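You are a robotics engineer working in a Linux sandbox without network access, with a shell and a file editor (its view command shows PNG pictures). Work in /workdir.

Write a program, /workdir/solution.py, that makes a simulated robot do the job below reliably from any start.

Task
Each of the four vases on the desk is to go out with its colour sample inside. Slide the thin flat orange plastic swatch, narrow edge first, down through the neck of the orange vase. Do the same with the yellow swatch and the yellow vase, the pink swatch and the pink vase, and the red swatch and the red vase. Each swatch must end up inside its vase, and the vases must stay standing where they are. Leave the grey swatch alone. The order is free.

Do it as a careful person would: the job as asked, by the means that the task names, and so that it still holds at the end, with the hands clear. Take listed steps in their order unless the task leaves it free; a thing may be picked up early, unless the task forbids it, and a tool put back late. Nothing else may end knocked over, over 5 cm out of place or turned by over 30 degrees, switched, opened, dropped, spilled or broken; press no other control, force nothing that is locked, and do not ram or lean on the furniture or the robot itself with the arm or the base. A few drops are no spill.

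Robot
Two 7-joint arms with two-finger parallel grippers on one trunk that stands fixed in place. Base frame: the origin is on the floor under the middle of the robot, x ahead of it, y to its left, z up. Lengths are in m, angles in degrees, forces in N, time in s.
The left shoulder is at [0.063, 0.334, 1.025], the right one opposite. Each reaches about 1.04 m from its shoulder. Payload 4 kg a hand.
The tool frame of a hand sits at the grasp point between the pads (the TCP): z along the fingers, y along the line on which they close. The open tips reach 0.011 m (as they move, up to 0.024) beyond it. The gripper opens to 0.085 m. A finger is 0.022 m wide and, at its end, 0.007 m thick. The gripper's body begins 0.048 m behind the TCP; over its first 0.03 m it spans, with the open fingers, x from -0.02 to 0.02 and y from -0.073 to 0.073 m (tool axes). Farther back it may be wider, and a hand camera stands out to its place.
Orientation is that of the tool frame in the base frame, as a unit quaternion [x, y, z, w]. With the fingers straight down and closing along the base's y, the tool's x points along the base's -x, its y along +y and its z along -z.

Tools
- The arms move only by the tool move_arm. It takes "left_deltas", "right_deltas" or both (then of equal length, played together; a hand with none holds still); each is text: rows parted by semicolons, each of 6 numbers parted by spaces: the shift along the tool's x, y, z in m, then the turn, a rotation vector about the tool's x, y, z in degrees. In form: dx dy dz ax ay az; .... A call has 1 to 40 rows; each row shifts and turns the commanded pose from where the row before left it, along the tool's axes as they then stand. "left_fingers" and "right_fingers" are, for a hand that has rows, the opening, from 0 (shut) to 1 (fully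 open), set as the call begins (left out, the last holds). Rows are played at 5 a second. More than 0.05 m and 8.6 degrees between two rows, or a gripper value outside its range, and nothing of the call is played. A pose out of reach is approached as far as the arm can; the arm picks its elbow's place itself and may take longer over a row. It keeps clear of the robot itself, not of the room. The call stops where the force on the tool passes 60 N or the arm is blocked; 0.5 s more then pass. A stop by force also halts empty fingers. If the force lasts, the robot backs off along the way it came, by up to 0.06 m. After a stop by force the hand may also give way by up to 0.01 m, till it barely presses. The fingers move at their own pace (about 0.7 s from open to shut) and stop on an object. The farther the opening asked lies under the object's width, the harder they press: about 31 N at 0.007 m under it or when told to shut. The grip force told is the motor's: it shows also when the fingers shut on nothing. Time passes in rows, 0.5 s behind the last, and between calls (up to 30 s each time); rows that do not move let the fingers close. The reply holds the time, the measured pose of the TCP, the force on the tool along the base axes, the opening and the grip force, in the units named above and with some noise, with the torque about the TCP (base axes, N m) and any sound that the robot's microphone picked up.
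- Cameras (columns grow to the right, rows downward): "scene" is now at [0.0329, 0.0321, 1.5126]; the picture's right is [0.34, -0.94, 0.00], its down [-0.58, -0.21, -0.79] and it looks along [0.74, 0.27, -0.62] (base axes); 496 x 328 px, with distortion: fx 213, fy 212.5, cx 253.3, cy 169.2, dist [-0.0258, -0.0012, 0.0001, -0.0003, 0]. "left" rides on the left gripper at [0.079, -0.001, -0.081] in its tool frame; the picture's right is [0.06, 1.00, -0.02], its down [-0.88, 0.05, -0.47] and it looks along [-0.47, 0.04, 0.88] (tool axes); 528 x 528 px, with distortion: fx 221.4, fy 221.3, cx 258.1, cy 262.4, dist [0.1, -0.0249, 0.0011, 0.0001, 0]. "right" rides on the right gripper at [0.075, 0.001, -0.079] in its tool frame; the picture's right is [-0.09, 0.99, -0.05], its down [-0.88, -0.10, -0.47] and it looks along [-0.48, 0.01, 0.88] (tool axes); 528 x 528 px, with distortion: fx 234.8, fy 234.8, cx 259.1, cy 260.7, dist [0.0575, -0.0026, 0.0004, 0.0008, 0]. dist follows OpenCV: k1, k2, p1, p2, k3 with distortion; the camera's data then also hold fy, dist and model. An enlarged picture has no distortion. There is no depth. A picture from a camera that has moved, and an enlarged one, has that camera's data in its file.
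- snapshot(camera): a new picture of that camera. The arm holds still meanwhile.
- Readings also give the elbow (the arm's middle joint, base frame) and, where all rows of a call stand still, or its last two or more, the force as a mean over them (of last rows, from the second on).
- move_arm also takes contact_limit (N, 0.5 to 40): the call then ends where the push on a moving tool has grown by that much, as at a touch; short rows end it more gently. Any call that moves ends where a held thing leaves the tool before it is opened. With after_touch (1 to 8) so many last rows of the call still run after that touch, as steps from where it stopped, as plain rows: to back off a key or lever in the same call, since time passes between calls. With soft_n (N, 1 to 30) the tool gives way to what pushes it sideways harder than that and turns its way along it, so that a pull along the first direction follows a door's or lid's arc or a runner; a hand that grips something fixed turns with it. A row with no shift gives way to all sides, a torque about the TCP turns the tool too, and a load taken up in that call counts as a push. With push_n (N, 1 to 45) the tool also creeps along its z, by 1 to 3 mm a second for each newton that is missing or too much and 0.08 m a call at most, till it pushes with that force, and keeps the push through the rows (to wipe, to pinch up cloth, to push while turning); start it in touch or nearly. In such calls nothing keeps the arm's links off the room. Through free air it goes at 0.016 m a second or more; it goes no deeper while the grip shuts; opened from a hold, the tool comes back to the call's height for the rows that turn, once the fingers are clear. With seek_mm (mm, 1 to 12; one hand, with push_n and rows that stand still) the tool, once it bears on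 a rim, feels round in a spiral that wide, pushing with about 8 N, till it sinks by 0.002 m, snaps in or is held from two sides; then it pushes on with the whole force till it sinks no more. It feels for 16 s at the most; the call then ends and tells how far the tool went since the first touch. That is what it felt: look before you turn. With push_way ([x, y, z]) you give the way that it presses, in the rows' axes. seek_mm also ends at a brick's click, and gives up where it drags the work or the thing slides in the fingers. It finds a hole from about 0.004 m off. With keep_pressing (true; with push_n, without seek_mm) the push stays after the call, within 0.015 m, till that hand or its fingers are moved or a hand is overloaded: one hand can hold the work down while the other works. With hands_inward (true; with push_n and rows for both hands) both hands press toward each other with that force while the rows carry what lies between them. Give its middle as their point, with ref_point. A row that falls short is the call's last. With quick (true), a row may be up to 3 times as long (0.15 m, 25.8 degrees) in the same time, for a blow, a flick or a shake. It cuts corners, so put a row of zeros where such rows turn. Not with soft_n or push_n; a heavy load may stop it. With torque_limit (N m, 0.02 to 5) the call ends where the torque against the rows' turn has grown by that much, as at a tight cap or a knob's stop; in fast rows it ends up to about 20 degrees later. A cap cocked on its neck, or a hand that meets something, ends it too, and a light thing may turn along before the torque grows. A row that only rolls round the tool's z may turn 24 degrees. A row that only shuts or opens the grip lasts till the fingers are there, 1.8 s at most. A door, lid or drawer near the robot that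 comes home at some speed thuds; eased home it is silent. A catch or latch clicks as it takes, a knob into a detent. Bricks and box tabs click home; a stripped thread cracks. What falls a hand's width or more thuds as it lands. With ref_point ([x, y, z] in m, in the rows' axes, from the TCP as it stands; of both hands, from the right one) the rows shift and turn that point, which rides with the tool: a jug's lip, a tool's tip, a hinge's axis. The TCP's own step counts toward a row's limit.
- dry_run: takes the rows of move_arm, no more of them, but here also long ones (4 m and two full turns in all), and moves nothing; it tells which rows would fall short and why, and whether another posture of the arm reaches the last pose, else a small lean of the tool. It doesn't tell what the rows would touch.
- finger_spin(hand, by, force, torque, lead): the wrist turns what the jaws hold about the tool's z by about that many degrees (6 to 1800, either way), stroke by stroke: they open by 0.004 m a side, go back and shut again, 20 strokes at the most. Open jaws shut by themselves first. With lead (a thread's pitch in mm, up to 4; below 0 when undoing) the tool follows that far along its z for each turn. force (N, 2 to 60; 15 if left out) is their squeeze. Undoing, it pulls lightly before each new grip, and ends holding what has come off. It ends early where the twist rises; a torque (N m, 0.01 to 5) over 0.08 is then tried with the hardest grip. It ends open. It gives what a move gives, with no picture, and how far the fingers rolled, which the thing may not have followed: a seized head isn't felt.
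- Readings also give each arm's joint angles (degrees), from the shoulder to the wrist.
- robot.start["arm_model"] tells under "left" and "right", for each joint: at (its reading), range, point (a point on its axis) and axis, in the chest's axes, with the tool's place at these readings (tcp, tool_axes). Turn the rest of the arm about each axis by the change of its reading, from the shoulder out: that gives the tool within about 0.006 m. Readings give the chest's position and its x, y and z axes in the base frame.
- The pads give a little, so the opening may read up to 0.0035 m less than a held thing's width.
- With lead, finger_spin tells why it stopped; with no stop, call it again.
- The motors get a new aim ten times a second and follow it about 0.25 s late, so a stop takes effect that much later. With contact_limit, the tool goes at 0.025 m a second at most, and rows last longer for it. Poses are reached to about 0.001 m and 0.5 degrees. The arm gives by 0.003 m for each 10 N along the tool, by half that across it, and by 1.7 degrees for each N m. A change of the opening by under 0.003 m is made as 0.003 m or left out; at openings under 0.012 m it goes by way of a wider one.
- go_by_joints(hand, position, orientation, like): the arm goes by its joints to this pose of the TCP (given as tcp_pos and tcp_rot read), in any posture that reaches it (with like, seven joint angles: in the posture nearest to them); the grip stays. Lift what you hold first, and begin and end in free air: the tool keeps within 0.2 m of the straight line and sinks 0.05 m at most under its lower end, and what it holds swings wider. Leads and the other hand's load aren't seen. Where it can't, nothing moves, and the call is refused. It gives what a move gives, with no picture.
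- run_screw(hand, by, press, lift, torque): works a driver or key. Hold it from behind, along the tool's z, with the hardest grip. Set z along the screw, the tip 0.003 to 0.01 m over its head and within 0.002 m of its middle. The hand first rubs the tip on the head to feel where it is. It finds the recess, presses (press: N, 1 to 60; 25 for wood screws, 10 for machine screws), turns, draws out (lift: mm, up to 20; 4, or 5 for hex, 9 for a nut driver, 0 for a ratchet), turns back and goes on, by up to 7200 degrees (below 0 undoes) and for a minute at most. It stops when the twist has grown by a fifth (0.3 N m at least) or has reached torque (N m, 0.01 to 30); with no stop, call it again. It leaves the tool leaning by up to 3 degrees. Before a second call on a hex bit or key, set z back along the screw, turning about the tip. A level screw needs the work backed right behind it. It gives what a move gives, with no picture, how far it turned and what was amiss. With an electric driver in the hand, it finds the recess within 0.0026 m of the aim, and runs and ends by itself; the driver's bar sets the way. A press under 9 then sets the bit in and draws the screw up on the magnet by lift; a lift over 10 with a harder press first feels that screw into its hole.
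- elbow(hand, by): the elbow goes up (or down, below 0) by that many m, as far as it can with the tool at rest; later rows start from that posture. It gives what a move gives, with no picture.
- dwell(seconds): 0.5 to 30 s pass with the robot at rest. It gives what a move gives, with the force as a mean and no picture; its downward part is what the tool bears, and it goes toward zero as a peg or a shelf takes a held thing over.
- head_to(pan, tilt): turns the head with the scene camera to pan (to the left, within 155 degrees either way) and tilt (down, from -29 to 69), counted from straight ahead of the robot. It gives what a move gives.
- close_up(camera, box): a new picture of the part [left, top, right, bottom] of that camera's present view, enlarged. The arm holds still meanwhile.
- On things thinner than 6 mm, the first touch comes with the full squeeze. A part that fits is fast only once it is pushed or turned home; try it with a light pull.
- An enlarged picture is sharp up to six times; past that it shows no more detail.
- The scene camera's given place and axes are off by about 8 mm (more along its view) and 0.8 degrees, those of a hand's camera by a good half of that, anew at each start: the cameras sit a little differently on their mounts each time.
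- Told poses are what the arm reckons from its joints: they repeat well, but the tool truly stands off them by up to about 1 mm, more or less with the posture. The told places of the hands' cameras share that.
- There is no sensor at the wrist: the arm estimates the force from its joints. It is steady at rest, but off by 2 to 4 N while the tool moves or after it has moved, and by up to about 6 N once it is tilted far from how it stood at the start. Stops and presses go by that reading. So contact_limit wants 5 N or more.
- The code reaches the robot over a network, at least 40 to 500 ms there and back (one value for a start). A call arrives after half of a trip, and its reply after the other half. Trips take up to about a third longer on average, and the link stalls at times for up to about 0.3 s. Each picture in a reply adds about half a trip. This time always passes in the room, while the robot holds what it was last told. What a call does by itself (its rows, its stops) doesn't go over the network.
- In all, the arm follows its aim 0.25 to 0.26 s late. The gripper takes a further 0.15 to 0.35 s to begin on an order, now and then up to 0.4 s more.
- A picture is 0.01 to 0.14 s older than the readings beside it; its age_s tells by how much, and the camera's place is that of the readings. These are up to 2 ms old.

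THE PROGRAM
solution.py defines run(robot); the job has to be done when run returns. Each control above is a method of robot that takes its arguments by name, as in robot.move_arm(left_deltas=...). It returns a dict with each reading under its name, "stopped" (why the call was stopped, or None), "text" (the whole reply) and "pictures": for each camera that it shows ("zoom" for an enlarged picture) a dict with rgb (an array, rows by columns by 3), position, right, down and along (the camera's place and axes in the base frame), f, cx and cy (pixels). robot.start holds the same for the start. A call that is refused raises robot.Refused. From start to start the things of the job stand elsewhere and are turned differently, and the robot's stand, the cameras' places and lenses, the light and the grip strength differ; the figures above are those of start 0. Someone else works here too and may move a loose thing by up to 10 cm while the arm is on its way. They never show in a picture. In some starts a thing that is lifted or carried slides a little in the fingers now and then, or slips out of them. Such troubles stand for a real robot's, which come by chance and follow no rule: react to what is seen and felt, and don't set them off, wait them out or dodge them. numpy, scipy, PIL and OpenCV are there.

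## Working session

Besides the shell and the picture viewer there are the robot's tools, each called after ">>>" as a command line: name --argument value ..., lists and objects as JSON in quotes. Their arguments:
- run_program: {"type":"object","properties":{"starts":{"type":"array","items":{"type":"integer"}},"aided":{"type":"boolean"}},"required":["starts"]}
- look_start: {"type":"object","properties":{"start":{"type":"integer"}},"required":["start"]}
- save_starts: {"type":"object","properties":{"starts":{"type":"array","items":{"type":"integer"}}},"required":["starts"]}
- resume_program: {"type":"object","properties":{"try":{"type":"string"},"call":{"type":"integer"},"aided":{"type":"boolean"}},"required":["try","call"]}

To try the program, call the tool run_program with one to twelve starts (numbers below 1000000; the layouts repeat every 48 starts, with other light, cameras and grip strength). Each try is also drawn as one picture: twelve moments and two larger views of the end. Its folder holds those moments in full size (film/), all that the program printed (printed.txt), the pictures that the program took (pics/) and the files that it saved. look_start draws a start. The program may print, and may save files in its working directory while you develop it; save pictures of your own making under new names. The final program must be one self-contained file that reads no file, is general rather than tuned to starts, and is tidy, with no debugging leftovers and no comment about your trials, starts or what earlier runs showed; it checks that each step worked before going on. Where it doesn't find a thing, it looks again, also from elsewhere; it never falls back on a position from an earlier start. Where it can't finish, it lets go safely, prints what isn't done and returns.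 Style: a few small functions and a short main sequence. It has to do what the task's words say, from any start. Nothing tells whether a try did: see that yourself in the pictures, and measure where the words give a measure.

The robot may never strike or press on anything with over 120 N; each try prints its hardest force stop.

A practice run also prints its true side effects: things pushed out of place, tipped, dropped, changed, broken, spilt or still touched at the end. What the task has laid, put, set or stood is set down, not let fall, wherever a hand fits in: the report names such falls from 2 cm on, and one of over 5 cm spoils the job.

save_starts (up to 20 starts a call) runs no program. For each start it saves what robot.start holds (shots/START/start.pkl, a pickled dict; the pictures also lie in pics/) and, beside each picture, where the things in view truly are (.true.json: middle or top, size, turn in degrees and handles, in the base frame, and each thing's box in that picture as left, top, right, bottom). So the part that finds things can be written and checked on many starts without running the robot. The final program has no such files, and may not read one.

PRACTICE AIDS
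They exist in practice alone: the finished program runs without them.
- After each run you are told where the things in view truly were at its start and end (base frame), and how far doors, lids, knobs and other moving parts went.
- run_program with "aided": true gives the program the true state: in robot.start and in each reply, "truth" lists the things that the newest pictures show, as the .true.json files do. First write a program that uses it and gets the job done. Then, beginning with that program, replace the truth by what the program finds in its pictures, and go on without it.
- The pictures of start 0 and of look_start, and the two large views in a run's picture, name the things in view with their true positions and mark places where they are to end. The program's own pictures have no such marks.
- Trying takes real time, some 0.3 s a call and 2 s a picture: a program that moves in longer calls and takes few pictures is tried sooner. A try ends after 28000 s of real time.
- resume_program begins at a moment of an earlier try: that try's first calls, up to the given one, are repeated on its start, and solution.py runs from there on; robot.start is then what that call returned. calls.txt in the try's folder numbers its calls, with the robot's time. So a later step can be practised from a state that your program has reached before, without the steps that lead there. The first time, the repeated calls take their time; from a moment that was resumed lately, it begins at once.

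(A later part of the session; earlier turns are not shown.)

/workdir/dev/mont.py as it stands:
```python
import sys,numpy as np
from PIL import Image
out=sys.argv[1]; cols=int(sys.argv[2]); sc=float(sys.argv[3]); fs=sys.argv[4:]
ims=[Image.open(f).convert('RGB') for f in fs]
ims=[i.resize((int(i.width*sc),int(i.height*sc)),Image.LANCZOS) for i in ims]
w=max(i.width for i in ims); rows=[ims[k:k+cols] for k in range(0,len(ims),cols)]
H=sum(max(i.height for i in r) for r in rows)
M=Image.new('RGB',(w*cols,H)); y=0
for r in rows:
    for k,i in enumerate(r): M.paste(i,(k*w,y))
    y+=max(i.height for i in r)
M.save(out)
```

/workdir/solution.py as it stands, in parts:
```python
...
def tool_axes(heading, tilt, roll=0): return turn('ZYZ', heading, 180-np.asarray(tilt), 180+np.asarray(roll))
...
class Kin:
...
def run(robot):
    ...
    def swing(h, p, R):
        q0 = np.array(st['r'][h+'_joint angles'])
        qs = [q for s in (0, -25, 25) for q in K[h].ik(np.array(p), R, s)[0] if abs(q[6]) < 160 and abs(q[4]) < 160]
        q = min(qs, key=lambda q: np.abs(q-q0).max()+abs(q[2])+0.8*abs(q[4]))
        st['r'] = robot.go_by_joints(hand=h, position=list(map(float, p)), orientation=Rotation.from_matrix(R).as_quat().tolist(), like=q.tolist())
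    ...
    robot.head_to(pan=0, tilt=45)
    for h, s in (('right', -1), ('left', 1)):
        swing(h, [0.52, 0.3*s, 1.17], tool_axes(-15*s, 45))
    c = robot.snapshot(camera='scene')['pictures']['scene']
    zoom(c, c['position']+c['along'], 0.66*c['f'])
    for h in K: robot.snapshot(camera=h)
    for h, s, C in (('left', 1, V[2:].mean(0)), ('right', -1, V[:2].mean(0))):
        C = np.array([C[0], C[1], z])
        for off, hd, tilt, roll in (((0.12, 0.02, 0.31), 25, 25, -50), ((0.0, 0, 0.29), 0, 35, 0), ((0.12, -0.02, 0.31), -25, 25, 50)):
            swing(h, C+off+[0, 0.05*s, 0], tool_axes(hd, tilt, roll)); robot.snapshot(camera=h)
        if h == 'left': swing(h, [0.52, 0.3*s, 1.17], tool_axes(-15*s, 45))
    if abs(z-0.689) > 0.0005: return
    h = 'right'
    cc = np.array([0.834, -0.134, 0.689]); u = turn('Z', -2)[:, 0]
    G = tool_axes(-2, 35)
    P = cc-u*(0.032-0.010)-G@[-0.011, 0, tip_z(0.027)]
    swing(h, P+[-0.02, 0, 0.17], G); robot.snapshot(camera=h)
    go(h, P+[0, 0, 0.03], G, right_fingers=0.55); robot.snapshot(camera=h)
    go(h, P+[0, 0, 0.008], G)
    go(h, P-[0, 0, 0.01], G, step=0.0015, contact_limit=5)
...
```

```bash
cd /workdir; d=$(ls -d runs/* | tail -1); grep -v '^\. ' $d/printed.txt; ls $d/pics/*.png | xargs -n1 basename | tr '\n' ' '
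```

```text
  #2 t=7.4 go_by_joints r [0.5198, -0.2998, 1.1702] [ -7  -8   0 108 -24  40  35] w 0.0851 F [-0.6, 1.2, 0.5] ('like', [-6, -8, 0, 108, -23, 40, 34])  
  #3 t=17.5 go_by_joints l [0.5198, 0.2998, 1.1701] [ -2  -8   3 108 -22  40  33] w 0.0851 F [-2.9, 0.4, 0.8] ('like', [-6, -8, 0, 108, -23, 40, 34])  
  #8 t=24.6 go_by_joints l [0.79, 0.3769, 0.9988] [  2  45   2  52  10  60 -79] w 0.0851 F [-2.2, -0.6, -1.0] ('like', [1, 45, 0, 52, 12, 60, -80])  
  #10 t=30.0 go_by_joints l [0.6704, 0.3568, 0.979] [ -4  24  -1 100  -5  21   8] w 0.0851 F [-0.9, -0.2, 0.6] ('like', [-4, 24, 0, 100, -6, 21, 8])  
  #12 t=34.8 go_by_joints l [0.7903, 0.3374, 0.9989] [ -7  46  -2  50 -13  62  84] w 0.0851 F [-3.0, 0.5, -1.2] ('like', [-6, 46, 0, 51, -14, 62, 85])  
  #14 t=38.3 go_by_joints l [0.52, 0.3003, 1.1705] [ -4  -8   2 108 -23  40  34] w 0.0851 F [-1.3, -0.3, -1.1] ('like', [-6, -8, 0, 108, -23, 40, 34])  
  #15 t=41.5 go_by_joints r [0.7797, -0.1704, 0.9983] [ 9 45 -2 52 -6 58 67] w 0.0851 F [0.1, 0.1, 0.0] ('like', [10, 45, 0, 52, -7, 58, 68])  
  #17 t=47.7 go_by_joints r [0.6605, -0.1905, 0.9795] [ 19  26   1  97  24  25 -36] w 0.0851 F [-0.1, 0.3, 0.2] ('like', [18, 26, 0, 98, 25, 25, -38])  
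  #19 t=51.6 go_by_joints r [0.7797, -0.2103, 0.9987] [ 17  48   3  47  15  67 -94] w 0.0851 F [-0.9, -0.5, -0.7] ('like', [16, 48, 0, 47, 18, 67, -96])  
  #21 t=55.2 go_by_joints r [0.7875, -0.1323, 0.8843] [ 20  49   0  72  27  29 -42] w 0.0851 F [-1.0, 0.0, -0.6] ('like', [20, 49, 0, 72, 27, 29, -43])  
  #23 t=56.9 move_arm r [0.8074, -0.1331, 0.7467] [ 23  63   6  70  27  16 -48] w 0.0474 F [-0.4, 0.2, 2.2]   
     err [ 0.  -0.   1.9] [ 0.04  0.09 -0.03]
  #25 t=58.0 move_arm r [0.8071, -0.1332, 0.7219] [ 23  66   8  70  27  14 -49] w 0.0474 F [-0.8, 0.3, 0.3]   
     err [-0.3 -0.1 -0.9] [ 0.04  0.09 -0.03]
  #26 t=60.5 move_arm r [0.808, -0.1334, 0.713] [ 24  67   9  70  27  13 -50] w 0.0474 F [-1.1, 0.5, 1.6]  stopped in row 10 (right hand): the force on the tool changed by as much as was asked; the commanded pose now lies on the row's line, as far along as the tool got ["stopped in row 10 (right hand): the force on the tool changed by as much as was asked; the commanded pose now lies on the row's line, as far along as the tool got"]
     err [ 0.6 -0.3  8.2] [ 0.03 -0.28 -0.03]
  #27 t=61.4 move_arm r [0.8072, -0.1335, 0.7153] [ 24  66   8  70  27  14 -49] w 0.0474 F [1.0, -0.1, 1.2]   
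     err [-0.2 -0.4 -0. ] [ 0.04  0.09 -0.03]
  #28 t=62.7 move_arm r [0.8071, -0.1334, 0.7152] [ 24  66   8  70  27  14 -49] w 0.0274 F [0.2, 0.4, 0.8]   
     err [-0.3 -0.3 -0.1] [ 0.04  0.09 -0.03]
  #30 t=63.6 move_arm r [0.8083, -0.1321, 0.7156] [ 24  66   8  69  27  14 -49] w 0.0274 F [-0.7, 1.0, -0.3]   
     err [0.9 1.  0.3] [ 0.04  0.09 -0.03]
  #31 t=65.4 move_arm r [0.7849, -0.1341, 0.914] [ 20  46   0  71  24  31 -39] w 0.0274 F [-0.3, 1.0, -0.7]   
     err [-2.5 -1.  -0.8] [-0.07 -0.06  0.3 ]
  #33 t=73.3 go_by_joints r [0.6755, -0.2672, 0.9156] [ -12   37   -1  112 -107   38  -37] w 0.0274 F [-1.6, -0.8, 1.3] ('like', [-12, 37, 0, 112, -107, 38, -37])  
  #35 t=74.3 move_arm r [0.6748, -0.2679, 0.8757] [ -12   42    0  113 -114   41  -29] w 0.0274 F [-1.0, 0.4, 0.5]   
     err [-0.7 -0.2  0.1] [ 0.3   0.09 -0.35]
  #38 t=77.4 move_arm r [0.6757, -0.2678, 0.8335] [ -11   48    2  113 -119   44  -22] w 0.0274 F [0.8, 0.5, 2.7]   
     err [ 0.2 -0.1 -0.1] [-0.09  0.28  0.04]
  #41 t=79.0 move_arm r [0.6755, -0.2679, 0.8334] [ -11   48    2  113 -120   44  -21] w 0.0381 F [0.3, 1.0, 1.5]   
     err [-0.  -0.2 -0.2] [-0.08 -0.25  0.08]
  #43 t=80.3 move_arm r [0.6749, -0.2678, 0.916] [ -12   37   -1  112 -107   38  -38] w 0.0381 F [-1.6, -0.3, 0.6]   
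     err [-0.6 -0.1  0.4] [-0.15  0.16 -0.03]
  #44 t=86.7 go_by_joints r [0.6799, -0.2542, 0.8802] [ 8 36  0 98  4 16 -6] w 0.0381 F [-1.3, 0.3, 0.7] ('like', [8, 36, 0, 99, 5, 16, -7])  

000_left.png 000_right.png 000_scene.png 006_scene.png 007_zoom.png 008_left.png 009_right.png 012_left.png 015_left.png 017_left.png 021_right.png 024_right.png 026_right.png 029_right.png 031_right.png 037_right.png 040_right.png 044_right.png 046_right.png 047_zoom.png 049_right.png 050_zoom.png 053_right.png 057_right.png 058_zoom.png 
```

```bash
cd /workdir/runs/007_start17/pics; python3 ../../../dev/mont.py ../../../dev/a.png 5 0.6 007_zoom.png 008_left.png 009_right.png 012_left.png 015_left.png 021_right.png 029_right.png 031_right.png 040_right.png 044_right.png 046_right.png 049_right.png 050_zoom.png 057_right.png 058_zoom.png
```

```text
(no output)
```

View /workdir/dev/a.png

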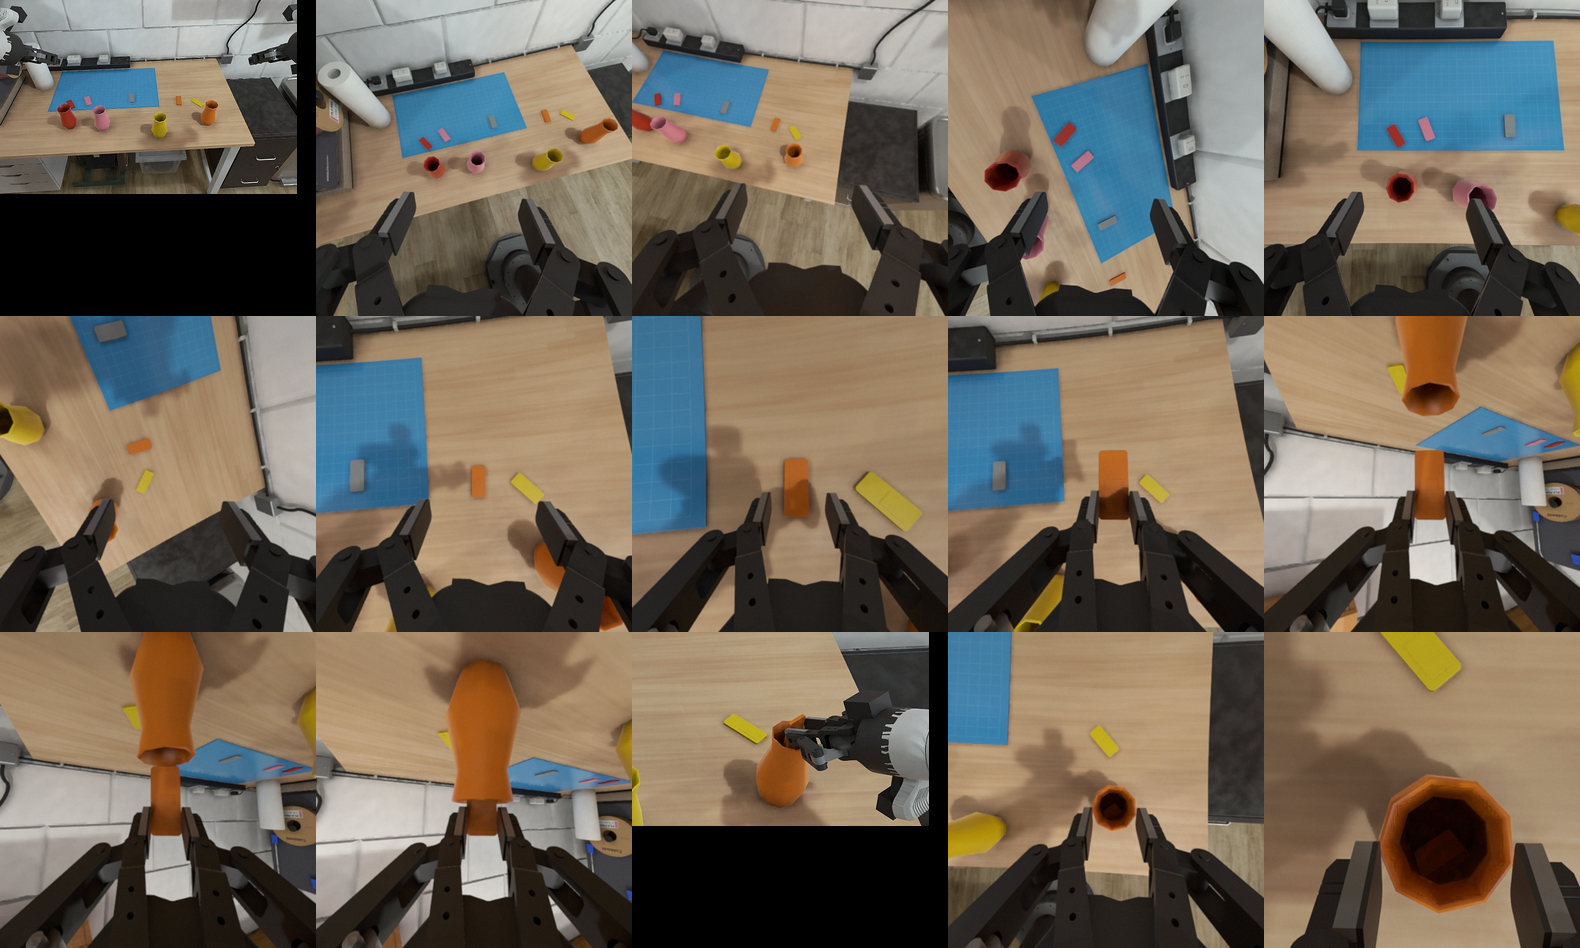

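```bash
cd /workdir; python3 - <<'E'
s=open('solution.py').read()
a=s.index("        for off, hd, tilt, roll in"); b=s.index("        if h == 'left': swing")
s=s[:a]+'''        for hd, tilt, roll in ((30, 30, -40), (0, 25, 0), (-30, 30, 40)):
            R = tool_axes(hd, tilt, roll); ray = R@[-0.25, 0, 1]
            swing(h, C+[0.07, 0.04*s, 0.03]+ray*0.39/ray[2]-R@[0.079, 0, -0.08], R); robot.snapshot(camera=h)
'''+s[b:]
s=s.replace("if abs(z-0.689) > 0.0005: return","return")
open('solution.py','w').write(s)
E
```

```text
(no output)
```

>>> run_program --starts '[0,3,8,10,12,13,14,18,20,22,24,28]' --aided true

```text
start 0: the program ran to its end; ended at 55 s after 20 calls; force stops 0; side effects: none; picture: runs/008_start0/film.png
truly, at the start (base frame, m): colour swatch middle [0.832, -0.062, 0.8], turned -54.0 degrees; printed vase middle [0.734, -0.258, 0.867], turned 18.0 degrees; colour swatch middle [0.859, -0.34, 0.8], turned 102.0 degrees; printed vase middle [0.589, 0.023, 0.867], turned -42.0 degrees; colour swatch middle [0.798, 0.435, 0.803], turned -67.0 degrees; printed vase middle [0.637, 0.306, 0.867], turned 133.0 degrees; printed vase middle [0.643, 0.488, 0.867], turned 107.0 degrees
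truly, at the end (base frame, m): colour swatch middle [0.832, -0.062, 0.8], turned -54.0 degrees; printed vase middle [0.734, -0.258, 0.867], turned 18.0 degrees; colour swatch middle [0.859, -0.34, 0.8], turned 102.0 degrees; printed vase middle [0.589, 0.023, 0.867], turned -42.0 degrees; colour swatch middle [0.798, 0.435, 0.803], turned -67.0 degrees; printed vase middle [0.637, 0.306, 0.867], turned 133.0 degrees; colour swatch middle [0.776, 0.561, 0.803], turned -164.0 degrees; printed vase middle [0.643, 0.488, 0.867], turned 107.0 degrees
                                                                          
.                                                                                                   
.                                                                                                   
.                                                                                                   
.                                                                                                   
.                                                                                                   
.                                                                                                   
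.                                                                                                   
.                                                                                                   
.                                                                                                   
.                                                                                                   
.                                                                                                   
.                                                                                                   
.                                                                                                   
.                                                                                                   
.                                                                                                   
.                                                                                                   
.                                                                                                   
.                                                                                                   
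.                                                                                                   
.                                                                                                   
.                                                                                                   
.                                                                                                   
.                                                                                                   
.

start 3: the program ran to its end; ended at 57 s after 20 calls; force stops 0; side effects: none; picture: runs/008_start3/film.png
truly, at the start (base frame, m): colour swatch middle [0.847, -0.093, 0.773], turned 139.0 degrees; printed vase middle [0.735, -0.238, 0.836], turned -119.0 degrees; colour swatch middle [0.869, -0.29, 0.773], turned 60.0 degrees; printed vase middle [0.625, -0.031, 0.836], turned 48.0 degrees; colour swatch middle [0.882, 0.373, 0.776], turned 12.0 degrees; printed vase middle [0.745, 0.269, 0.836], turned -16.0 degrees; printed vase middle [0.748, 0.44, 0.836], turned -16.0 degrees
truly, at the end (base frame, m): colour swatch middle [0.847, -0.093, 0.773], turned 139.0 degrees; printed vase middle [0.735, -0.238, 0.836], turned -119.0 degrees; colour swatch middle [0.869, -0.29, 0.773], turned 60.0 degrees; printed vase middle [0.625, -0.031, 0.836], turned 48.0 degrees; colour swatch middle [0.882, 0.373, 0.776], turned 12.0 degrees; printed vase middle [0.745, 0.269, 0.836], turned -16.0 degrees; colour swatch middle [0.865, 0.47, 0.776], turned 14.0 degrees; printed vase middle [0.748, 0.44, 0.836], turned -16.0 degrees
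                                                                          
.                                                                                                   
.                                                                                                   
.                                                                                                   
.                                                                                                   
.                                                                                                   
.                                                                                                   
.                                                                                                   
.                                                                                                   
.                                                                                                   
.                                                                                                   
.                                                                                                   
.                                                                                                   
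.                                                                                                   
.                                                                                                   
.                                                                                                   
.                                                                                                   
.                                                                                                   
.                                                                                                   
.                                                                                                   
.                                                                                                   
.                                                                                                   
.                                                                                                   
.                                                                                                   
.

start 8: the program ran to its end; ended at 63 s after 20 calls; force stops 0; side effects: none; picture: runs/008_start8/film.png
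truly, at the start (base frame, m): colour swatch middle [0.857, -0.309, 0.777], turned 11.0 degrees; printed vase middle [0.681, -0.403, 0.837], turned 143.0 degrees; colour swatch middle [0.813, -0.406, 0.777], turned -101.0 degrees; printed vase middle [0.64, -0.163, 0.837], turned -87.0 degrees; colour swatch middle [0.844, 0.167, 0.779], turned 40.0 degrees; printed vase middle [0.638, 0.148, 0.837], turned -26.0 degrees; printed vase middle [0.733, 0.319, 0.837], turned -15.0 degrees
truly, at the end (base frame, m): colour swatch middle [0.857, -0.309, 0.777], turned 11.0 degrees; printed vase middle [0.681, -0.403, 0.837], turned 143.0 degrees; colour swatch middle [0.813, -0.406, 0.777], turned -101.0 degrees; printed vase middle [0.64, -0.163, 0.837], turned -87.0 degrees; colour swatch middle [0.844, 0.167, 0.779], turned 40.0 degrees; printed vase middle [0.638, 0.148, 0.837], turned -26.0 degrees; colour swatch middle [0.841, 0.363, 0.779], turned -103.0 degrees; printed vase middle [0.733, 0.319, 0.837], turned -15.0 degrees
                                                                          
.                                                                                                   
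.                                                                                                   
.                                                                                                   
.                                                                                                   
.                                                                                                   
.                                                                                                   
.                                                                                                   
.                                                                                                   
.                                                                                                   
.                                                                                                   
.                                                                                                   
.                                                                                                   
.                                                                                                   
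.                                                                                                   
.                                                                                                   
.                                                                                                   
.                                                                                                   
.                                                                                                   
.                                                                                                   
.                                                                                                   
.                                                                                                   
.                                                                                                   
.                                                                                                   
.

start 10: the program ran to its end; ended at 59 s after 20 calls; force stops 0; side effects: none; picture: runs/008_start10/film.png
truly, at the start (base frame, m): colour swatch middle [0.784, -0.179, 0.694], turned 17.0 degrees; printed vase middle [0.677, -0.283, 0.749], turned -9.0 degrees; colour swatch middle [0.774, -0.306, 0.694], turned 1.0 degrees; printed vase middle [0.615, -0.094, 0.749], turned -141.0 degrees; colour swatch middle [0.842, 0.217, 0.697], turned 147.0 degrees; printed vase middle [0.675, 0.145, 0.749], turned 151.0 degrees; printed vase middle [0.737, 0.332, 0.749], turned -106.0 degrees
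truly, at the end (base frame, m): colour swatch middle [0.784, -0.179, 0.694], turned 17.0 degrees; printed vase middle [0.677, -0.283, 0.749], turned -9.0 degrees; colour swatch middle [0.774, -0.306, 0.694], turned 1.0 degrees; printed vase middle [0.615, -0.094, 0.749], turned -141.0 degrees; colour swatch middle [0.842, 0.217, 0.697], turned 147.0 degrees; printed vase middle [0.675, 0.145, 0.749], turned 151.0 degrees; colour swatch middle [0.833, 0.367, 0.697], turned -153.0 degrees; printed vase middle [0.737, 0.332, 0.749], turned -106.0 degrees; colour swatch middle [0.834, 0.004, 0.697], turned -4.0 degrees
                                                                          
.                                                                                                   
.                                                                                                   
.                                                                                                   
.                                                                                                   
.                                                                                                   
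.                                                                                                   
.                                                                                                   
.                                                                                                   
.                                                                                                   
.                                                                                                   
.                                                                                                   
.                                                                                                   
.                                                                                                   
.                                                                                                   
.                                                                                                   
.                                                                                                   
.                                                                                                   
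.                                                                                                   
.                                                                                                   
.                                                                                                   
.                                                                                                   
.                                                                                                   
.                                                                                                   
.

start 12: the program ran to its end; ended at 57 s after 20 calls; force stops 0; side effects: none; picture: runs/008_start12/film.png
truly, at the start (base frame, m): colour swatch middle [0.816, -0.281, 0.694], turned -65.0 degrees; printed vase middle [0.737, -0.355, 0.75], turned 102.0 degrees; colour swatch middle [0.836, -0.413, 0.694], turned -45.0 degrees; printed vase middle [0.723, -0.15, 0.75], turned 130.0 degrees; colour swatch middle [0.904, 0.212, 0.697], turned 88.0 degrees; printed vase middle [0.638, 0.114, 0.75], turned 66.0 degrees; colour swatch middle [0.887, 0.345, 0.697], turned 80.0 degrees; printed vase middle [0.785, 0.296, 0.75], turned 15.0 degrees
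truly, at the end (base frame, m): colour swatch middle [0.816, -0.281, 0.694], turned -65.0 degrees; printed vase middle [0.737, -0.355, 0.75], turned 102.0 degrees; colour swatch middle [0.836, -0.413, 0.694], turned -45.0 degrees; printed vase middle [0.723, -0.15, 0.75], turned 130.0 degrees; colour swatch middle [0.904, 0.212, 0.697], turned 88.0 degrees; printed vase middle [0.638, 0.114, 0.75], turned 66.0 degrees; colour swatch middle [0.887, 0.345, 0.697], turned 80.0 degrees; printed vase middle [0.785, 0.296, 0.75], turned 15.0 degrees; colour swatch middle [0.891, -0.044, 0.697], turned -4.0 degrees
                                                                          
.                                                                                                   
.                                                                                                   
.                                                                                                   
.                                                                                                   
.                                                                                                   
.                                                                                                   
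.                                                                                                   
.                                                                                                   
.                                                                                                   
.                                                                                                   
.                                                                                                   
.                                                                                                   
.                                                                                                   
.                                                                                                   
.                                                                                                   
.                                                                                                   
.                                                                                                   
.                                                                                                   
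.                                                                                                   
.                                                                                                   
.                                                                                                   
.                                                                                                   
.                                                                                                   
.

start 13: the program ran to its end; ended at 61 s after 20 calls; force stops 0; side effects: none; picture: runs/008_start13/film.png
truly, at the start (base frame, m): colour swatch middle [0.817, -0.265, 0.728], turned 3.0 degrees; printed vase middle [0.631, -0.377, 0.787], turned -174.0 degrees; colour swatch middle [0.773, -0.497, 0.728], turned -149.0 degrees; printed vase middle [0.598, -0.133, 0.787], turned -82.0 degrees; colour swatch middle [0.852, 0.231, 0.731], turned 12.0 degrees; printed vase middle [0.688, 0.106, 0.787], turned -161.0 degrees; colour swatch middle [0.838, 0.311, 0.731], turned -5.0 degrees; printed vase middle [0.695, 0.259, 0.787], turned 98.0 degrees
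truly, at the end (base frame, m): colour swatch middle [0.817, -0.265, 0.728], turned 3.0 degrees; printed vase middle [0.631, -0.377, 0.787], turned -174.0 degrees; colour swatch middle [0.773, -0.497, 0.728], turned -149.0 degrees; printed vase middle [0.598, -0.133, 0.787], turned -82.0 degrees; colour swatch middle [0.852, 0.231, 0.731], turned 12.0 degrees; printed vase middle [0.688, 0.106, 0.787], turned -161.0 degrees; colour swatch middle [0.838, 0.311, 0.731], turned -5.0 degrees; printed vase middle [0.695, 0.259, 0.787], turned 98.0 degrees
                                                                          
.                                                                                                   
.                                                                                                   
.                                                                                                   
.                                                                                                   
.                                                                                                   
.                                                                                                   
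.                                                                                                   
.                                                                                                   
.                                                                                                   
.                                                                                                   
.                                                                                                   
.                                                                                                   
.                                                                                                   
.                                                                                                   
.                                                                                                   
.                                                                                                   
.                                                                                                   
.                                                                                                   
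.                                                                                                   
.                                                                                                   
.                                                                                                   
.                                                                                                   
.                                                                                                   
.

start 14: the program ran to its end; ended at 56 s after 20 calls; force stops 0; side effects: none; picture: runs/008_start14/film.png
truly, at the start (base frame, m): colour swatch middle [0.829, -0.15, 0.815], turned 7.0 degrees; printed vase middle [0.732, -0.241, 0.887], turned -83.0 degrees; colour swatch middle [0.794, -0.332, 0.815], turned -36.0 degrees; printed vase middle [0.603, -0.011, 0.887], turned -103.0 degrees; colour swatch middle [0.829, 0.395, 0.818], turned -179.0 degrees; printed vase middle [0.678, 0.272, 0.887], turned -12.0 degrees; colour swatch middle [0.808, 0.496, 0.818], turned -111.0 degrees; printed vase middle [0.703, 0.489, 0.887], turned 77.0 degrees
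truly, at the end (base frame, m): colour swatch middle [0.829, -0.15, 0.815], turned 7.0 degrees; printed vase middle [0.732, -0.241, 0.887], turned -83.0 degrees; colour swatch middle [0.794, -0.332, 0.815], turned -36.0 degrees; printed vase middle [0.603, -0.011, 0.887], turned -103.0 degrees; colour swatch middle [0.829, 0.395, 0.818], turned -179.0 degrees; printed vase middle [0.678, 0.272, 0.887], turned -12.0 degrees; colour swatch middle [0.808, 0.496, 0.818], turned -111.0 degrees; printed vase middle [0.703, 0.489, 0.887], turned 77.0 degrees
                                                                          
.                                                                                                   
.                                                                                                   
.                                                                                                   
.                                                                                                   
.                                                                                                   
.                                                                                                   
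.                                                                                                   
.                                                                                                   
.                                                                                                   
.                                                                                                   
.                                                                                                   
.                                                                                                   
.                                                                                                   
.                                                                                                   
.                                                                                                   
.                                                                                                   
.                                                                                                   
.                                                                                                   
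.                                                                                                   
.                                                                                                   
.                                                                                                   
.                                                                                                   
.                                                                                                   
.

start 18: the program ran to its end; ended at 55 s after 20 calls; force stops 0; side effects: none; picture: runs/008_start18/film.png
truly, at the start (base frame, m): colour swatch middle [0.837, -0.253, 0.692], turned 7.0 degrees; printed vase middle [0.749, -0.342, 0.747], turned 173.0 degrees; colour swatch middle [0.837, -0.374, 0.692], turned 14.0 degrees; printed vase middle [0.761, -0.131, 0.747], turned -134.0 degrees; colour swatch middle [0.9, 0.183, 0.695], turned -35.0 degrees; printed vase middle [0.751, 0.106, 0.747], turned -95.0 degrees; printed vase middle [0.783, 0.267, 0.747], turned -115.0 degrees
truly, at the end (base frame, m): colour swatch middle [0.837, -0.253, 0.692], turned 7.0 degrees; printed vase middle [0.749, -0.342, 0.747], turned 173.0 degrees; colour swatch middle [0.837, -0.374, 0.692], turned 14.0 degrees; printed vase middle [0.761, -0.131, 0.747], turned -134.0 degrees; colour swatch middle [0.9, 0.183, 0.695], turned -35.0 degrees; printed vase middle [0.751, 0.106, 0.747], turned -95.0 degrees; colour swatch middle [0.897, 0.277, 0.695], turned -5.0 degrees; printed vase middle [0.783, 0.267, 0.747], turned -115.0 degrees; colour swatch middle [0.897, -0.034, 0.695], turned -5.0 degrees
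                                                                          
.                                                                                                   
.                                                                                                   
.                                                                                                   
.                                                                                                   
.                                                                                                   
.                                                                                                   
.                                                                                                   
.                                                                                                   
.                                                                                                   
.                                                                                                   
.                                                                                                   
.                                                                                                   
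.                                                                                                   
.                                                                                                   
.                                                                                                   
.                                                                                                   
.                                                                                                   
.                                                                                                   
.                                                                                                   
.                                                                                                   
.                                                                                                   
.                                                                                                   
.                                                                                                   
.

start 20: the program ran to its end; ended at 58 s after 20 calls; force stops 0; side effects: none; picture: runs/008_start20/film.png
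truly, at the start (base frame, m): colour swatch middle [0.829, -0.145, 0.71], turned 13.0 degrees; printed vase middle [0.686, -0.206, 0.77], turned -9.0 degrees; colour swatch middle [0.768, -0.307, 0.71], turned -138.0 degrees; printed vase middle [0.673, -0.046, 0.77], turned 79.0 degrees; colour swatch middle [0.816, 0.36, 0.713], turned 24.0 degrees; printed vase middle [0.64, 0.246, 0.77], turned 175.0 degrees; colour swatch middle [0.792, 0.422, 0.713], turned 21.0 degrees; printed vase middle [0.673, 0.389, 0.77], turned 16.0 degrees
truly, at the end (base frame, m): colour swatch middle [0.829, -0.145, 0.71], turned 13.0 degrees; printed vase middle [0.686, -0.206, 0.77], turned -9.0 degrees; colour swatch middle [0.768, -0.307, 0.71], turned -138.0 degrees; printed vase middle [0.673, -0.046, 0.77], turned 79.0 degrees; colour swatch middle [0.816, 0.36, 0.713], turned 24.0 degrees; printed vase middle [0.64, 0.246, 0.77], turned 175.0 degrees; colour swatch middle [0.792, 0.422, 0.713], turned 21.0 degrees; printed vase middle [0.673, 0.389, 0.77], turned 16.0 degrees; colour swatch middle [0.836, 0.103, 0.713], turned 2.0 degrees
                                                                          
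.                                                                                                   
.                                                                                                   
.                                                                                                   
.                                                                                                   
.                                                                                                   
.                                                                                                   
.                                                                                                   
.                                                                                                   
.                                                                                                   
.                                                                                                   
.                                                                                                   
.                                                                                                   
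.                                                                                                   
.                                                                                                   
.                                                                                                   
.                                                                                                   
.                                                                                                   
.                                                                                                   
.                                                                                                   
.                                                                                                   
.                                                                                                   
.                                                                                                   
.                                                                                                   
.

start 22: the program ran to its end; ended at 52 s after 20 calls; force stops 0; side effects: none; picture: runs/008_start22/film.png
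truly, at the start (base frame, m): colour swatch middle [0.86, -0.079, 0.744], turned 12.0 degrees; printed vase middle [0.752, -0.16, 0.807], turned -9.0 degrees; printed vase middle [0.665, 0.026, 0.807], turned -149.0 degrees; colour swatch middle [0.829, 0.428, 0.747], turned 72.0 degrees; printed vase middle [0.708, 0.298, 0.807], turned 3.0 degrees; colour swatch middle [0.812, 0.492, 0.747], turned 14.0 degrees; printed vase middle [0.689, 0.448, 0.807], turned 21.0 degrees
truly, at the end (base frame, m): colour swatch middle [0.86, -0.079, 0.744], turned 12.0 degrees; printed vase middle [0.752, -0.16, 0.807], turned -9.0 degrees; colour swatch middle [0.866, -0.173, 0.744], turned -7.0 degrees; printed vase middle [0.665, 0.026, 0.807], turned -149.0 degrees; colour swatch middle [0.829, 0.428, 0.747], turned 72.0 degrees; printed vase middle [0.708, 0.298, 0.807], turned 3.0 degrees; colour swatch middle [0.812, 0.492, 0.747], turned 14.0 degrees; printed vase middle [0.689, 0.448, 0.807], turned 21.0 degrees; colour swatch middle [0.872, 0.163, 0.747], turned 5.0 degrees
                                                                          
.                                                                                                   
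.                                                                                                   
.                                                                                                   
.                                                                                                   
.                                                                                                   
.                                                                                                   
.                                                                                                   
.                                                                                                   
.                                                                                                   
.                                                                                                   
.                                                                                                   
.                                                                                                   
.                                                                                                   
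.                                                                                                   
.                                                                                                   
.                                                                                                   
.                                                                                                   
.                                                                                                   
.                                                                                                   
.                                                                                                   
.                                                                                                   
.                                                                                                   
.                                                                                                   
.

start 24: the program ran to its end; ended at 55 s after 20 calls; force stops 0; side effects: none; picture: runs/008_start24/film.png
truly, at the start (base frame, m): colour swatch middle [0.763, -0.325, 0.809], turned -7.0 degrees; printed vase middle [0.63, -0.417, 0.879], turned 3.0 degrees; colour swatch middle [0.748, -0.42, 0.809], turned -156.0 degrees; printed vase middle [0.593, -0.198, 0.879], turned -155.0 degrees; colour swatch middle [0.852, 0.217, 0.813], turned 159.0 degrees; printed vase middle [0.68, 0.105, 0.879], turned -83.0 degrees; printed vase middle [0.692, 0.314, 0.879], turned -54.0 degrees
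truly, at the end (base frame, m): colour swatch middle [0.763, -0.325, 0.809], turned -7.0 degrees; printed vase middle [0.63, -0.417, 0.879], turned 3.0 degrees; colour swatch middle [0.748, -0.42, 0.809], turned -156.0 degrees; printed vase middle [0.593, -0.198, 0.879], turned -155.0 degrees; colour swatch middle [0.852, 0.217, 0.813], turned 159.0 degrees; printed vase middle [0.68, 0.105, 0.879], turned -83.0 degrees; colour swatch middle [0.837, 0.364, 0.813], turned 57.0 degrees; printed vase middle [0.692, 0.314, 0.879], turned -54.0 degrees
                                                                          
.                                                                                                   
.                                                                                                   
.                                                                                                   
.                                                                                                   
.                                                                                                   
.                                                                                                   
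.                                                                                                   
.                                                                                                   
.                                                                                                   
.                                                                                                   
.                                                                                                   
.                                                                                                   
.                                                                                                   
.                                                                                                   
.                                                                                                   
.                                                                                                   
.                                                                                                   
.                                                                                                   
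.                                                                                                   
.                                                                                                   
.                                                                                                   
.                                                                                                   
.                                                                                                   
.

start 28: the program ran to its end; ended at 54 s after 20 calls; force stops 0; side effects: none; picture: runs/008_start28/film.png
truly, at the start (base frame, m): colour swatch middle [0.824, -0.262, 0.826], turned 88.0 degrees; printed vase middle [0.71, -0.425, 0.889], turned -136.0 degrees; colour swatch middle [0.835, -0.404, 0.826], turned -17.0 degrees; printed vase middle [0.656, -0.148, 0.889], turned 67.0 degrees; colour swatch middle [0.872, 0.164, 0.829], turned 104.0 degrees; printed vase middle [0.644, 0.131, 0.889], turned 79.0 degrees; colour swatch middle [0.891, 0.376, 0.829], turned 72.0 degrees; printed vase middle [0.761, 0.31, 0.889], turned -99.0 degrees
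truly, at the end (base frame, m): colour swatch middle [0.824, -0.262, 0.826], turned 88.0 degrees; printed vase middle [0.71, -0.425, 0.889], turned -136.0 degrees; colour swatch middle [0.835, -0.404, 0.826], turned -17.0 degrees; printed vase middle [0.656, -0.148, 0.889], turned 67.0 degrees; colour swatch middle [0.872, 0.164, 0.829], turned 104.0 degrees; printed vase middle [0.644, 0.131, 0.889], turned 79.0 degrees; colour swatch middle [0.891, 0.376, 0.829], turned 72.0 degrees; printed vase middle [0.761, 0.31, 0.889], turned -99.0 degrees
                                                                          
.                                                                                                   
.                                                                                                   
.                                                                                                   
.                                                                                                   
.                                                                                                   
.                                                                                                   
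.                                                                                                   
.                                                                                                   
.                                                                                                   
.                                                                                                   
.                                                                                                   
.                                                                                                   
.                                                                                                   
.                                                                                                   
.                                                                                                   
.                                                                                                   
.                                                                                                   
.                                                                                                   
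.                                                                                                   
.                                                                                                   
.                                                                                                   
.                                                                                                   
.                                                                                                   
.
```

```bash
cd /workdir; for d in $(ls -d runs/* | tail -12); do echo $d; grep -E '#(2|3) |REFUSED' $d/printed.txt | cut -c1-170; done; du -sh runs; df -h . | tail -1
```

```text
runs/008_start0
  #2 t=10.7 go_by_joints r [0.5196, -0.2998, 1.1705] [ -5  -8   1 108 -23  40  34] w 0.0851 F [-2.1, 0.5, -1.3] ('like', [-6, -8, 0, 108, -23, 40, 34])  
  #3 t=17.3 go_by_joints l [0.5198, 0.3005, 1.1703] [ -4  -8   2 108 -23  40  34] w 0.0851 F [0.0, 1.5, -0.7] ('like', [-6, -8, 0, 108, -23, 40, 34])  
runs/008_start10
  #2 t=7.9 go_by_joints r [0.52, -0.3001, 1.1704] [ -8  -8  -2 108 -25  40  35] w 0.0852 F [-1.6, -1.6, -2.2] ('like', [-6, -8, 0, 108, -23, 40, 34])  
  #3 t=14.8 go_by_joints l [0.5201, 0.3007, 1.1698] [ -9  -8  -2 108 -25  40  35] w 0.0852 F [3.8, 4.5, -0.2] ('like', [-6, -8, 0, 108, -23, 40, 34])  
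runs/008_start12
  #2 t=10.5 go_by_joints r [0.52, -0.2997, 1.1701] [ -8  -8  -2 108 -24  40  35] w 0.0852 F [-0.1, 0.4, -0.7] ('like', [-6, -8, 0, 108, -23, 40, 34])  
  #3 t=17.2 go_by_joints l [0.5204, 0.3001, 1.1697] [ -8  -8  -1 108 -24  40  34] w 0.0852 F [-0.8, -2.4, -0.9] ('like', [-6, -8, 0, 108, -23, 40, 34])  
runs/008_start13
  #2 t=10.6 go_by_joints r [0.5197, -0.2998, 1.1704] [ -8  -8  -2 108 -24  40  35] w 0.0852 F [1.9, 2.6, -0.4] ('like', [-6, -8, 0, 108, -23, 40, 34])  
  #3 t=16.9 go_by_joints l [0.5197, 0.3001, 1.1705] [ -3  -8   3 108 -23  40  33] w 0.0852 F [-0.6, 0.4, -1.1] ('like', [-6, -8, 0, 108, -23, 40, 34])  
runs/008_start14
  #2 t=11.1 go_by_joints r [0.5201, -0.2999, 1.1703] [ -7  -8  -1 108 -24  40  34] w 0.0851 F [0.2, -1.3, -0.9] ('like', [-6, -8, 0, 108, -23, 40, 34])  
  #3 t=17.8 go_by_joints l [0.5199, 0.2998, 1.1701] [ -2  -8   4 108 -23  40  33] w 0.0851 F [0.0, -0.8, -0.7] ('like', [-6, -8, 0, 108, -23, 40, 34])  
runs/008_start18
  #2 t=10.5 go_by_joints r [0.5198, -0.2997, 1.17] [ -7  -8   0 108 -24  40  34] w 0.0851 F [-3.2, -2.4, -1.0] ('like', [-6, -8, 0, 108, -23, 40, 34])  
  #3 t=17.1 go_by_joints l [0.5199, 0.3, 1.17] [ -7  -8  -1 108 -24  40  34] w 0.0851 F [-1.9, -1.5, 0.3] ('like', [-6, -8, 0, 108, -23, 40, 34])  
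runs/008_start20
  #2 t=10.9 go_by_joints r [0.5203, -0.2997, 1.1703] [ -4  -8   2 108 -23  40  34] w 0.0853 F [-3.0, -1.3, 0.6] ('like', [-6, -8, 0, 108, -23, 40, 34])  
  #3 t=17.8 go_by_joints l [0.5197, 0.2998, 1.1698] [ -5  -8   1 108 -24  40  34] w 0.0853 F [0.5, -0.8, -1.5] ('like', [-6, -8, 0, 108, -23, 40, 34])  
runs/008_start22
  #2 t=7.5 go_by_joints r [0.5197, -0.2997, 1.1702] [ -9  -8  -2 108 -25  40  35] w 0.0852 F [-0.5, 4.4, -0.3] ('like', [-6, -8, 0, 108, -23, 40, 34])  
  #3 t=14.2 go_by_joints l [0.5202, 0.3, 1.1705] [ -2  -8   3 108 -23  39  33] w 0.0852 F [-0.5, 2.2, 0.0] ('like', [-6, -8, 0, 108, -23, 40, 34])  
runs/008_start24
  #2 t=10.1 go_by_joints r [0.5197, -0.3006, 1.1701] [ -3  -8   3 108 -23  40  34] w 0.085 F [-0.1, -1.4, -0.5] ('like', [-6, -8, 0, 108, -23, 40, 34])  
  #3 t=16.4 go_by_joints l [0.5199, 0.3, 1.1698] [ -5  -8   1 108 -23  40  33] w 0.085 F [0.7, -1.6, 0.4] ('like', [-6, -8, 0, 108, -23, 40, 34])  
runs/008_start28
  #2 t=8.0 go_by_joints r [0.5202, -0.3003, 1.1698] [ -4  -8   2 108 -24  39  34] w 0.0853 F [-0.1, 0.4, 1.0] ('like', [-6, -8, 0, 108, -23, 40, 34])  
  #3 t=14.6 go_by_joints l [0.5204, 0.3002, 1.17] [ -8  -8  -1 108 -24  40  34] w 0.0853 F [-0.6, 0.6, -0.3] ('like', [-6, -8, 0, 108, -23, 40, 34])  
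runs/008_start3
  #2 t=10.6 go_by_joints r [0.5197, -0.3004, 1.1699] [ -4  -8   2 108 -23  40  34] w 0.0851 F [-1.2, 0.1, 2.0] ('like', [-6, -8, 0, 108, -23, 40, 34])  
  #3 t=18.0 go_by_joints l [0.5199, 0.3001, 1.17] [ -9  -8  -2 108 -24  40  35] w 0.0851 F [-0.8, -0.8, -0.5] ('like', [-6, -8, 0, 108, -23, 40, 34])  
runs/008_start8
  #2 t=10.8 go_by_joints r [0.5194, -0.3005, 1.1706] [ -8  -8  -2 107 -24  40  34] w 0.0851 F [1.4, -0.9, 1.6] ('like', [-6, -8, 0, 108, -23, 40, 34])  
  #3 t=17.4 go_by_joints l [0.5202, 0.3005, 1.1699] [ -5  -8   1 108 -23  40  34] w 0.0851 F [-0.8, -1.3, 0.1] ('like', [-6, -8, 0, 108, -23, 40, 34])  
281M	runs
/dev/vda        252G  1.8G   80G   3% /
```

```bash
cd /workdir; sed -i "s/        print(('.'+' '\*99+'\\\\n')\*25)/        print(' '*2600+'.')/" dev/rec.py; tail -2 dev/rec.py; cat > dev/lib.py <<'E'
import pickle,glob,numpy as np,cv2
COL=['orange','yellow','pink','red']
def load(d): return pickle.load(open(d+'/log.pkl','rb'))
def truth(log):
    for n,k,r in log:
        t=r.get('truth') or []
        if len(t)>=8 and all(('vase' in x['name'])==(i%2==1) for i,x in enumerate(t[:8])):
            return {(COL[i//2],'vase' if i%2 else 'swatch'):x for i,x in enumerate(t[:8])}
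def pics(log,start=False):
    for i,(n,k,r) in enumerate(log):
        if i or start:
            for c,p in r['pictures'].items(): yield i,k.get('camera',c),c=='zoom',p
def proj(c,P):
    d=np.atleast_2d(P)-c['position']; R=np.array([c['right'],c['down'],c['along']])
    K=np.array([[c['f'],0,c['cx']],[0,c.get('fy',c['f']),c['cy']],[0,0,1]])
    return cv2.projectPoints(d@R.T,np.zeros(3),np.zeros(3),K,np.array(c.get('dist',np.zeros(5)),float))[0][:,0]
E
cat > dev/col1.py <<'E'
import sys; sys.path.insert(0,'dev')
from lib import *
from PIL import Image
ims=[]; plots=[]
for d in sorted(glob.glob('runs/008*')):
    log=load(d); T=truth(log); out=[]
    P=list(pics(log))
    for i,cam,zoom,p in P:
        hsv=cv2.cvtColor(p['rgb'],cv2.COLOR_RGB2HSV); m=((hsv[...,0]<35)|(hsv[...,0]>170))&(hsv[...,1]>50)&(hsv[...,1]<170)&(hsv[...,2]>80)
        w=np.median(p['rgb'][m],0); out.append(f'{cam[0]}{"z" if zoom else ""}:{w[0]:.0f},{w[1]/w[0]*100:.0f},{w[2]/w[0]*100:.0f}')
    print(d[-7:],T is not None,' '.join(out))
    ims.append(np.hstack([cv2.resize(P[k][3]['rgb'],(264,264),interpolation=cv2.INTER_AREA) for k in (5,7)]))
Image.fromarray(np.vstack([np.hstack(ims[3*i:3*i+3]) for i in range(4)])).save('dev/a.png')
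print({k:v for k,v in P[1][3].items() if k!='rgb'})
E
python3 dev/col1.py
```

```text
        _pickle.dump(rec.log, open('log.pkl', 'wb'))
        print(' '*2600+'.')
_start0 True s:124,87,70 sz:157,81,62 l:199,79,65 r:184,79,69 l:190,77,63 l:208,76,63 l:187,77,64 r:187,75,64 r:180,76,65 r:201,75,65
start10 True s:174,78,68 sz:199,82,70 l:155,92,71 r:181,92,77 l:155,92,72 l:149,91,70 l:145,92,70 r:189,93,77 r:195,92,77 r:189,93,78
start12 True s:189,85,71 sz:201,84,70 l:170,86,71 r:174,90,75 l:174,86,71 l:160,87,72 l:165,87,71 r:176,90,73 r:185,88,72 r:169,89,72
start13 True s:140,86,66 sz:139,88,70 l:141,87,63 r:161,72,60 l:140,86,62 l:126,87,61 l:134,85,60 r:175,75,62 r:174,72,59 r:173,72,58
start14 True s:162,85,62 sz:193,81,55 l:183,83,62 r:193,79,60 l:167,81,60 l:174,79,60 l:171,80,60 r:182,79,59 r:201,79,60 r:188,79,59
start18 True s:146,84,66 sz:180,81,64 l:166,81,66 r:159,84,69 l:172,78,61 l:186,78,62 l:166,77,61 r:208,87,70 r:192,88,71 r:209,88,72
start20 True s:205,90,71 sz:218,85,67 l:164,82,66 r:178,88,71 l:153,81,65 l:159,80,64 l:150,80,63 r:200,86,68 r:197,86,68 r:176,87,69
start22 True s:159,81,75 sz:156,79,77 l:180,84,73 r:179,78,72 l:180,86,74 l:154,86,73 l:185,85,73 r:167,77,69 r:164,77,70 r:176,78,69
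start24 True s:151,81,70 sz:171,82,65 l:175,79,62 r:160,96,76 l:172,77,62 l:165,78,62 l:178,78,61 r:170,95,76 r:169,95,76 r:162,96,77
start28 True s:175,90,74 sz:180,91,76 l:186,82,68 r:185,83,67 l:172,83,69 l:157,81,68 l:163,83,69 r:201,83,68 r:194,83,68 r:174,83,68
_start3 True s:156,83,64 sz:199,81,62 l:167,88,66 r:192,80,62 l:169,89,66 l:169,87,65 l:162,88,65 r:190,77,59 r:185,78,61 r:191,77,59
_start8 True s:156,88,65 sz:182,84,59 l:176,80,60 r:184,83,64 l:187,78,58 l:164,76,57 l:176,76,56 r:207,84,64 r:190,83,64 r:187,84,65
{'position': array([3.2800e-02, 1.0000e-04, 1.5015e+00]), 'right': array([ 0.0011, -1.    ,  0.    ]), 'down': array([-0.7066, -0.0008, -0.7076]), 'along': array([ 0.7076,  0.0008, -0.7066]), 'f': 373.5, 'cx': 248.5, 'cy': 163.1, 'age_s': 0.044}
```

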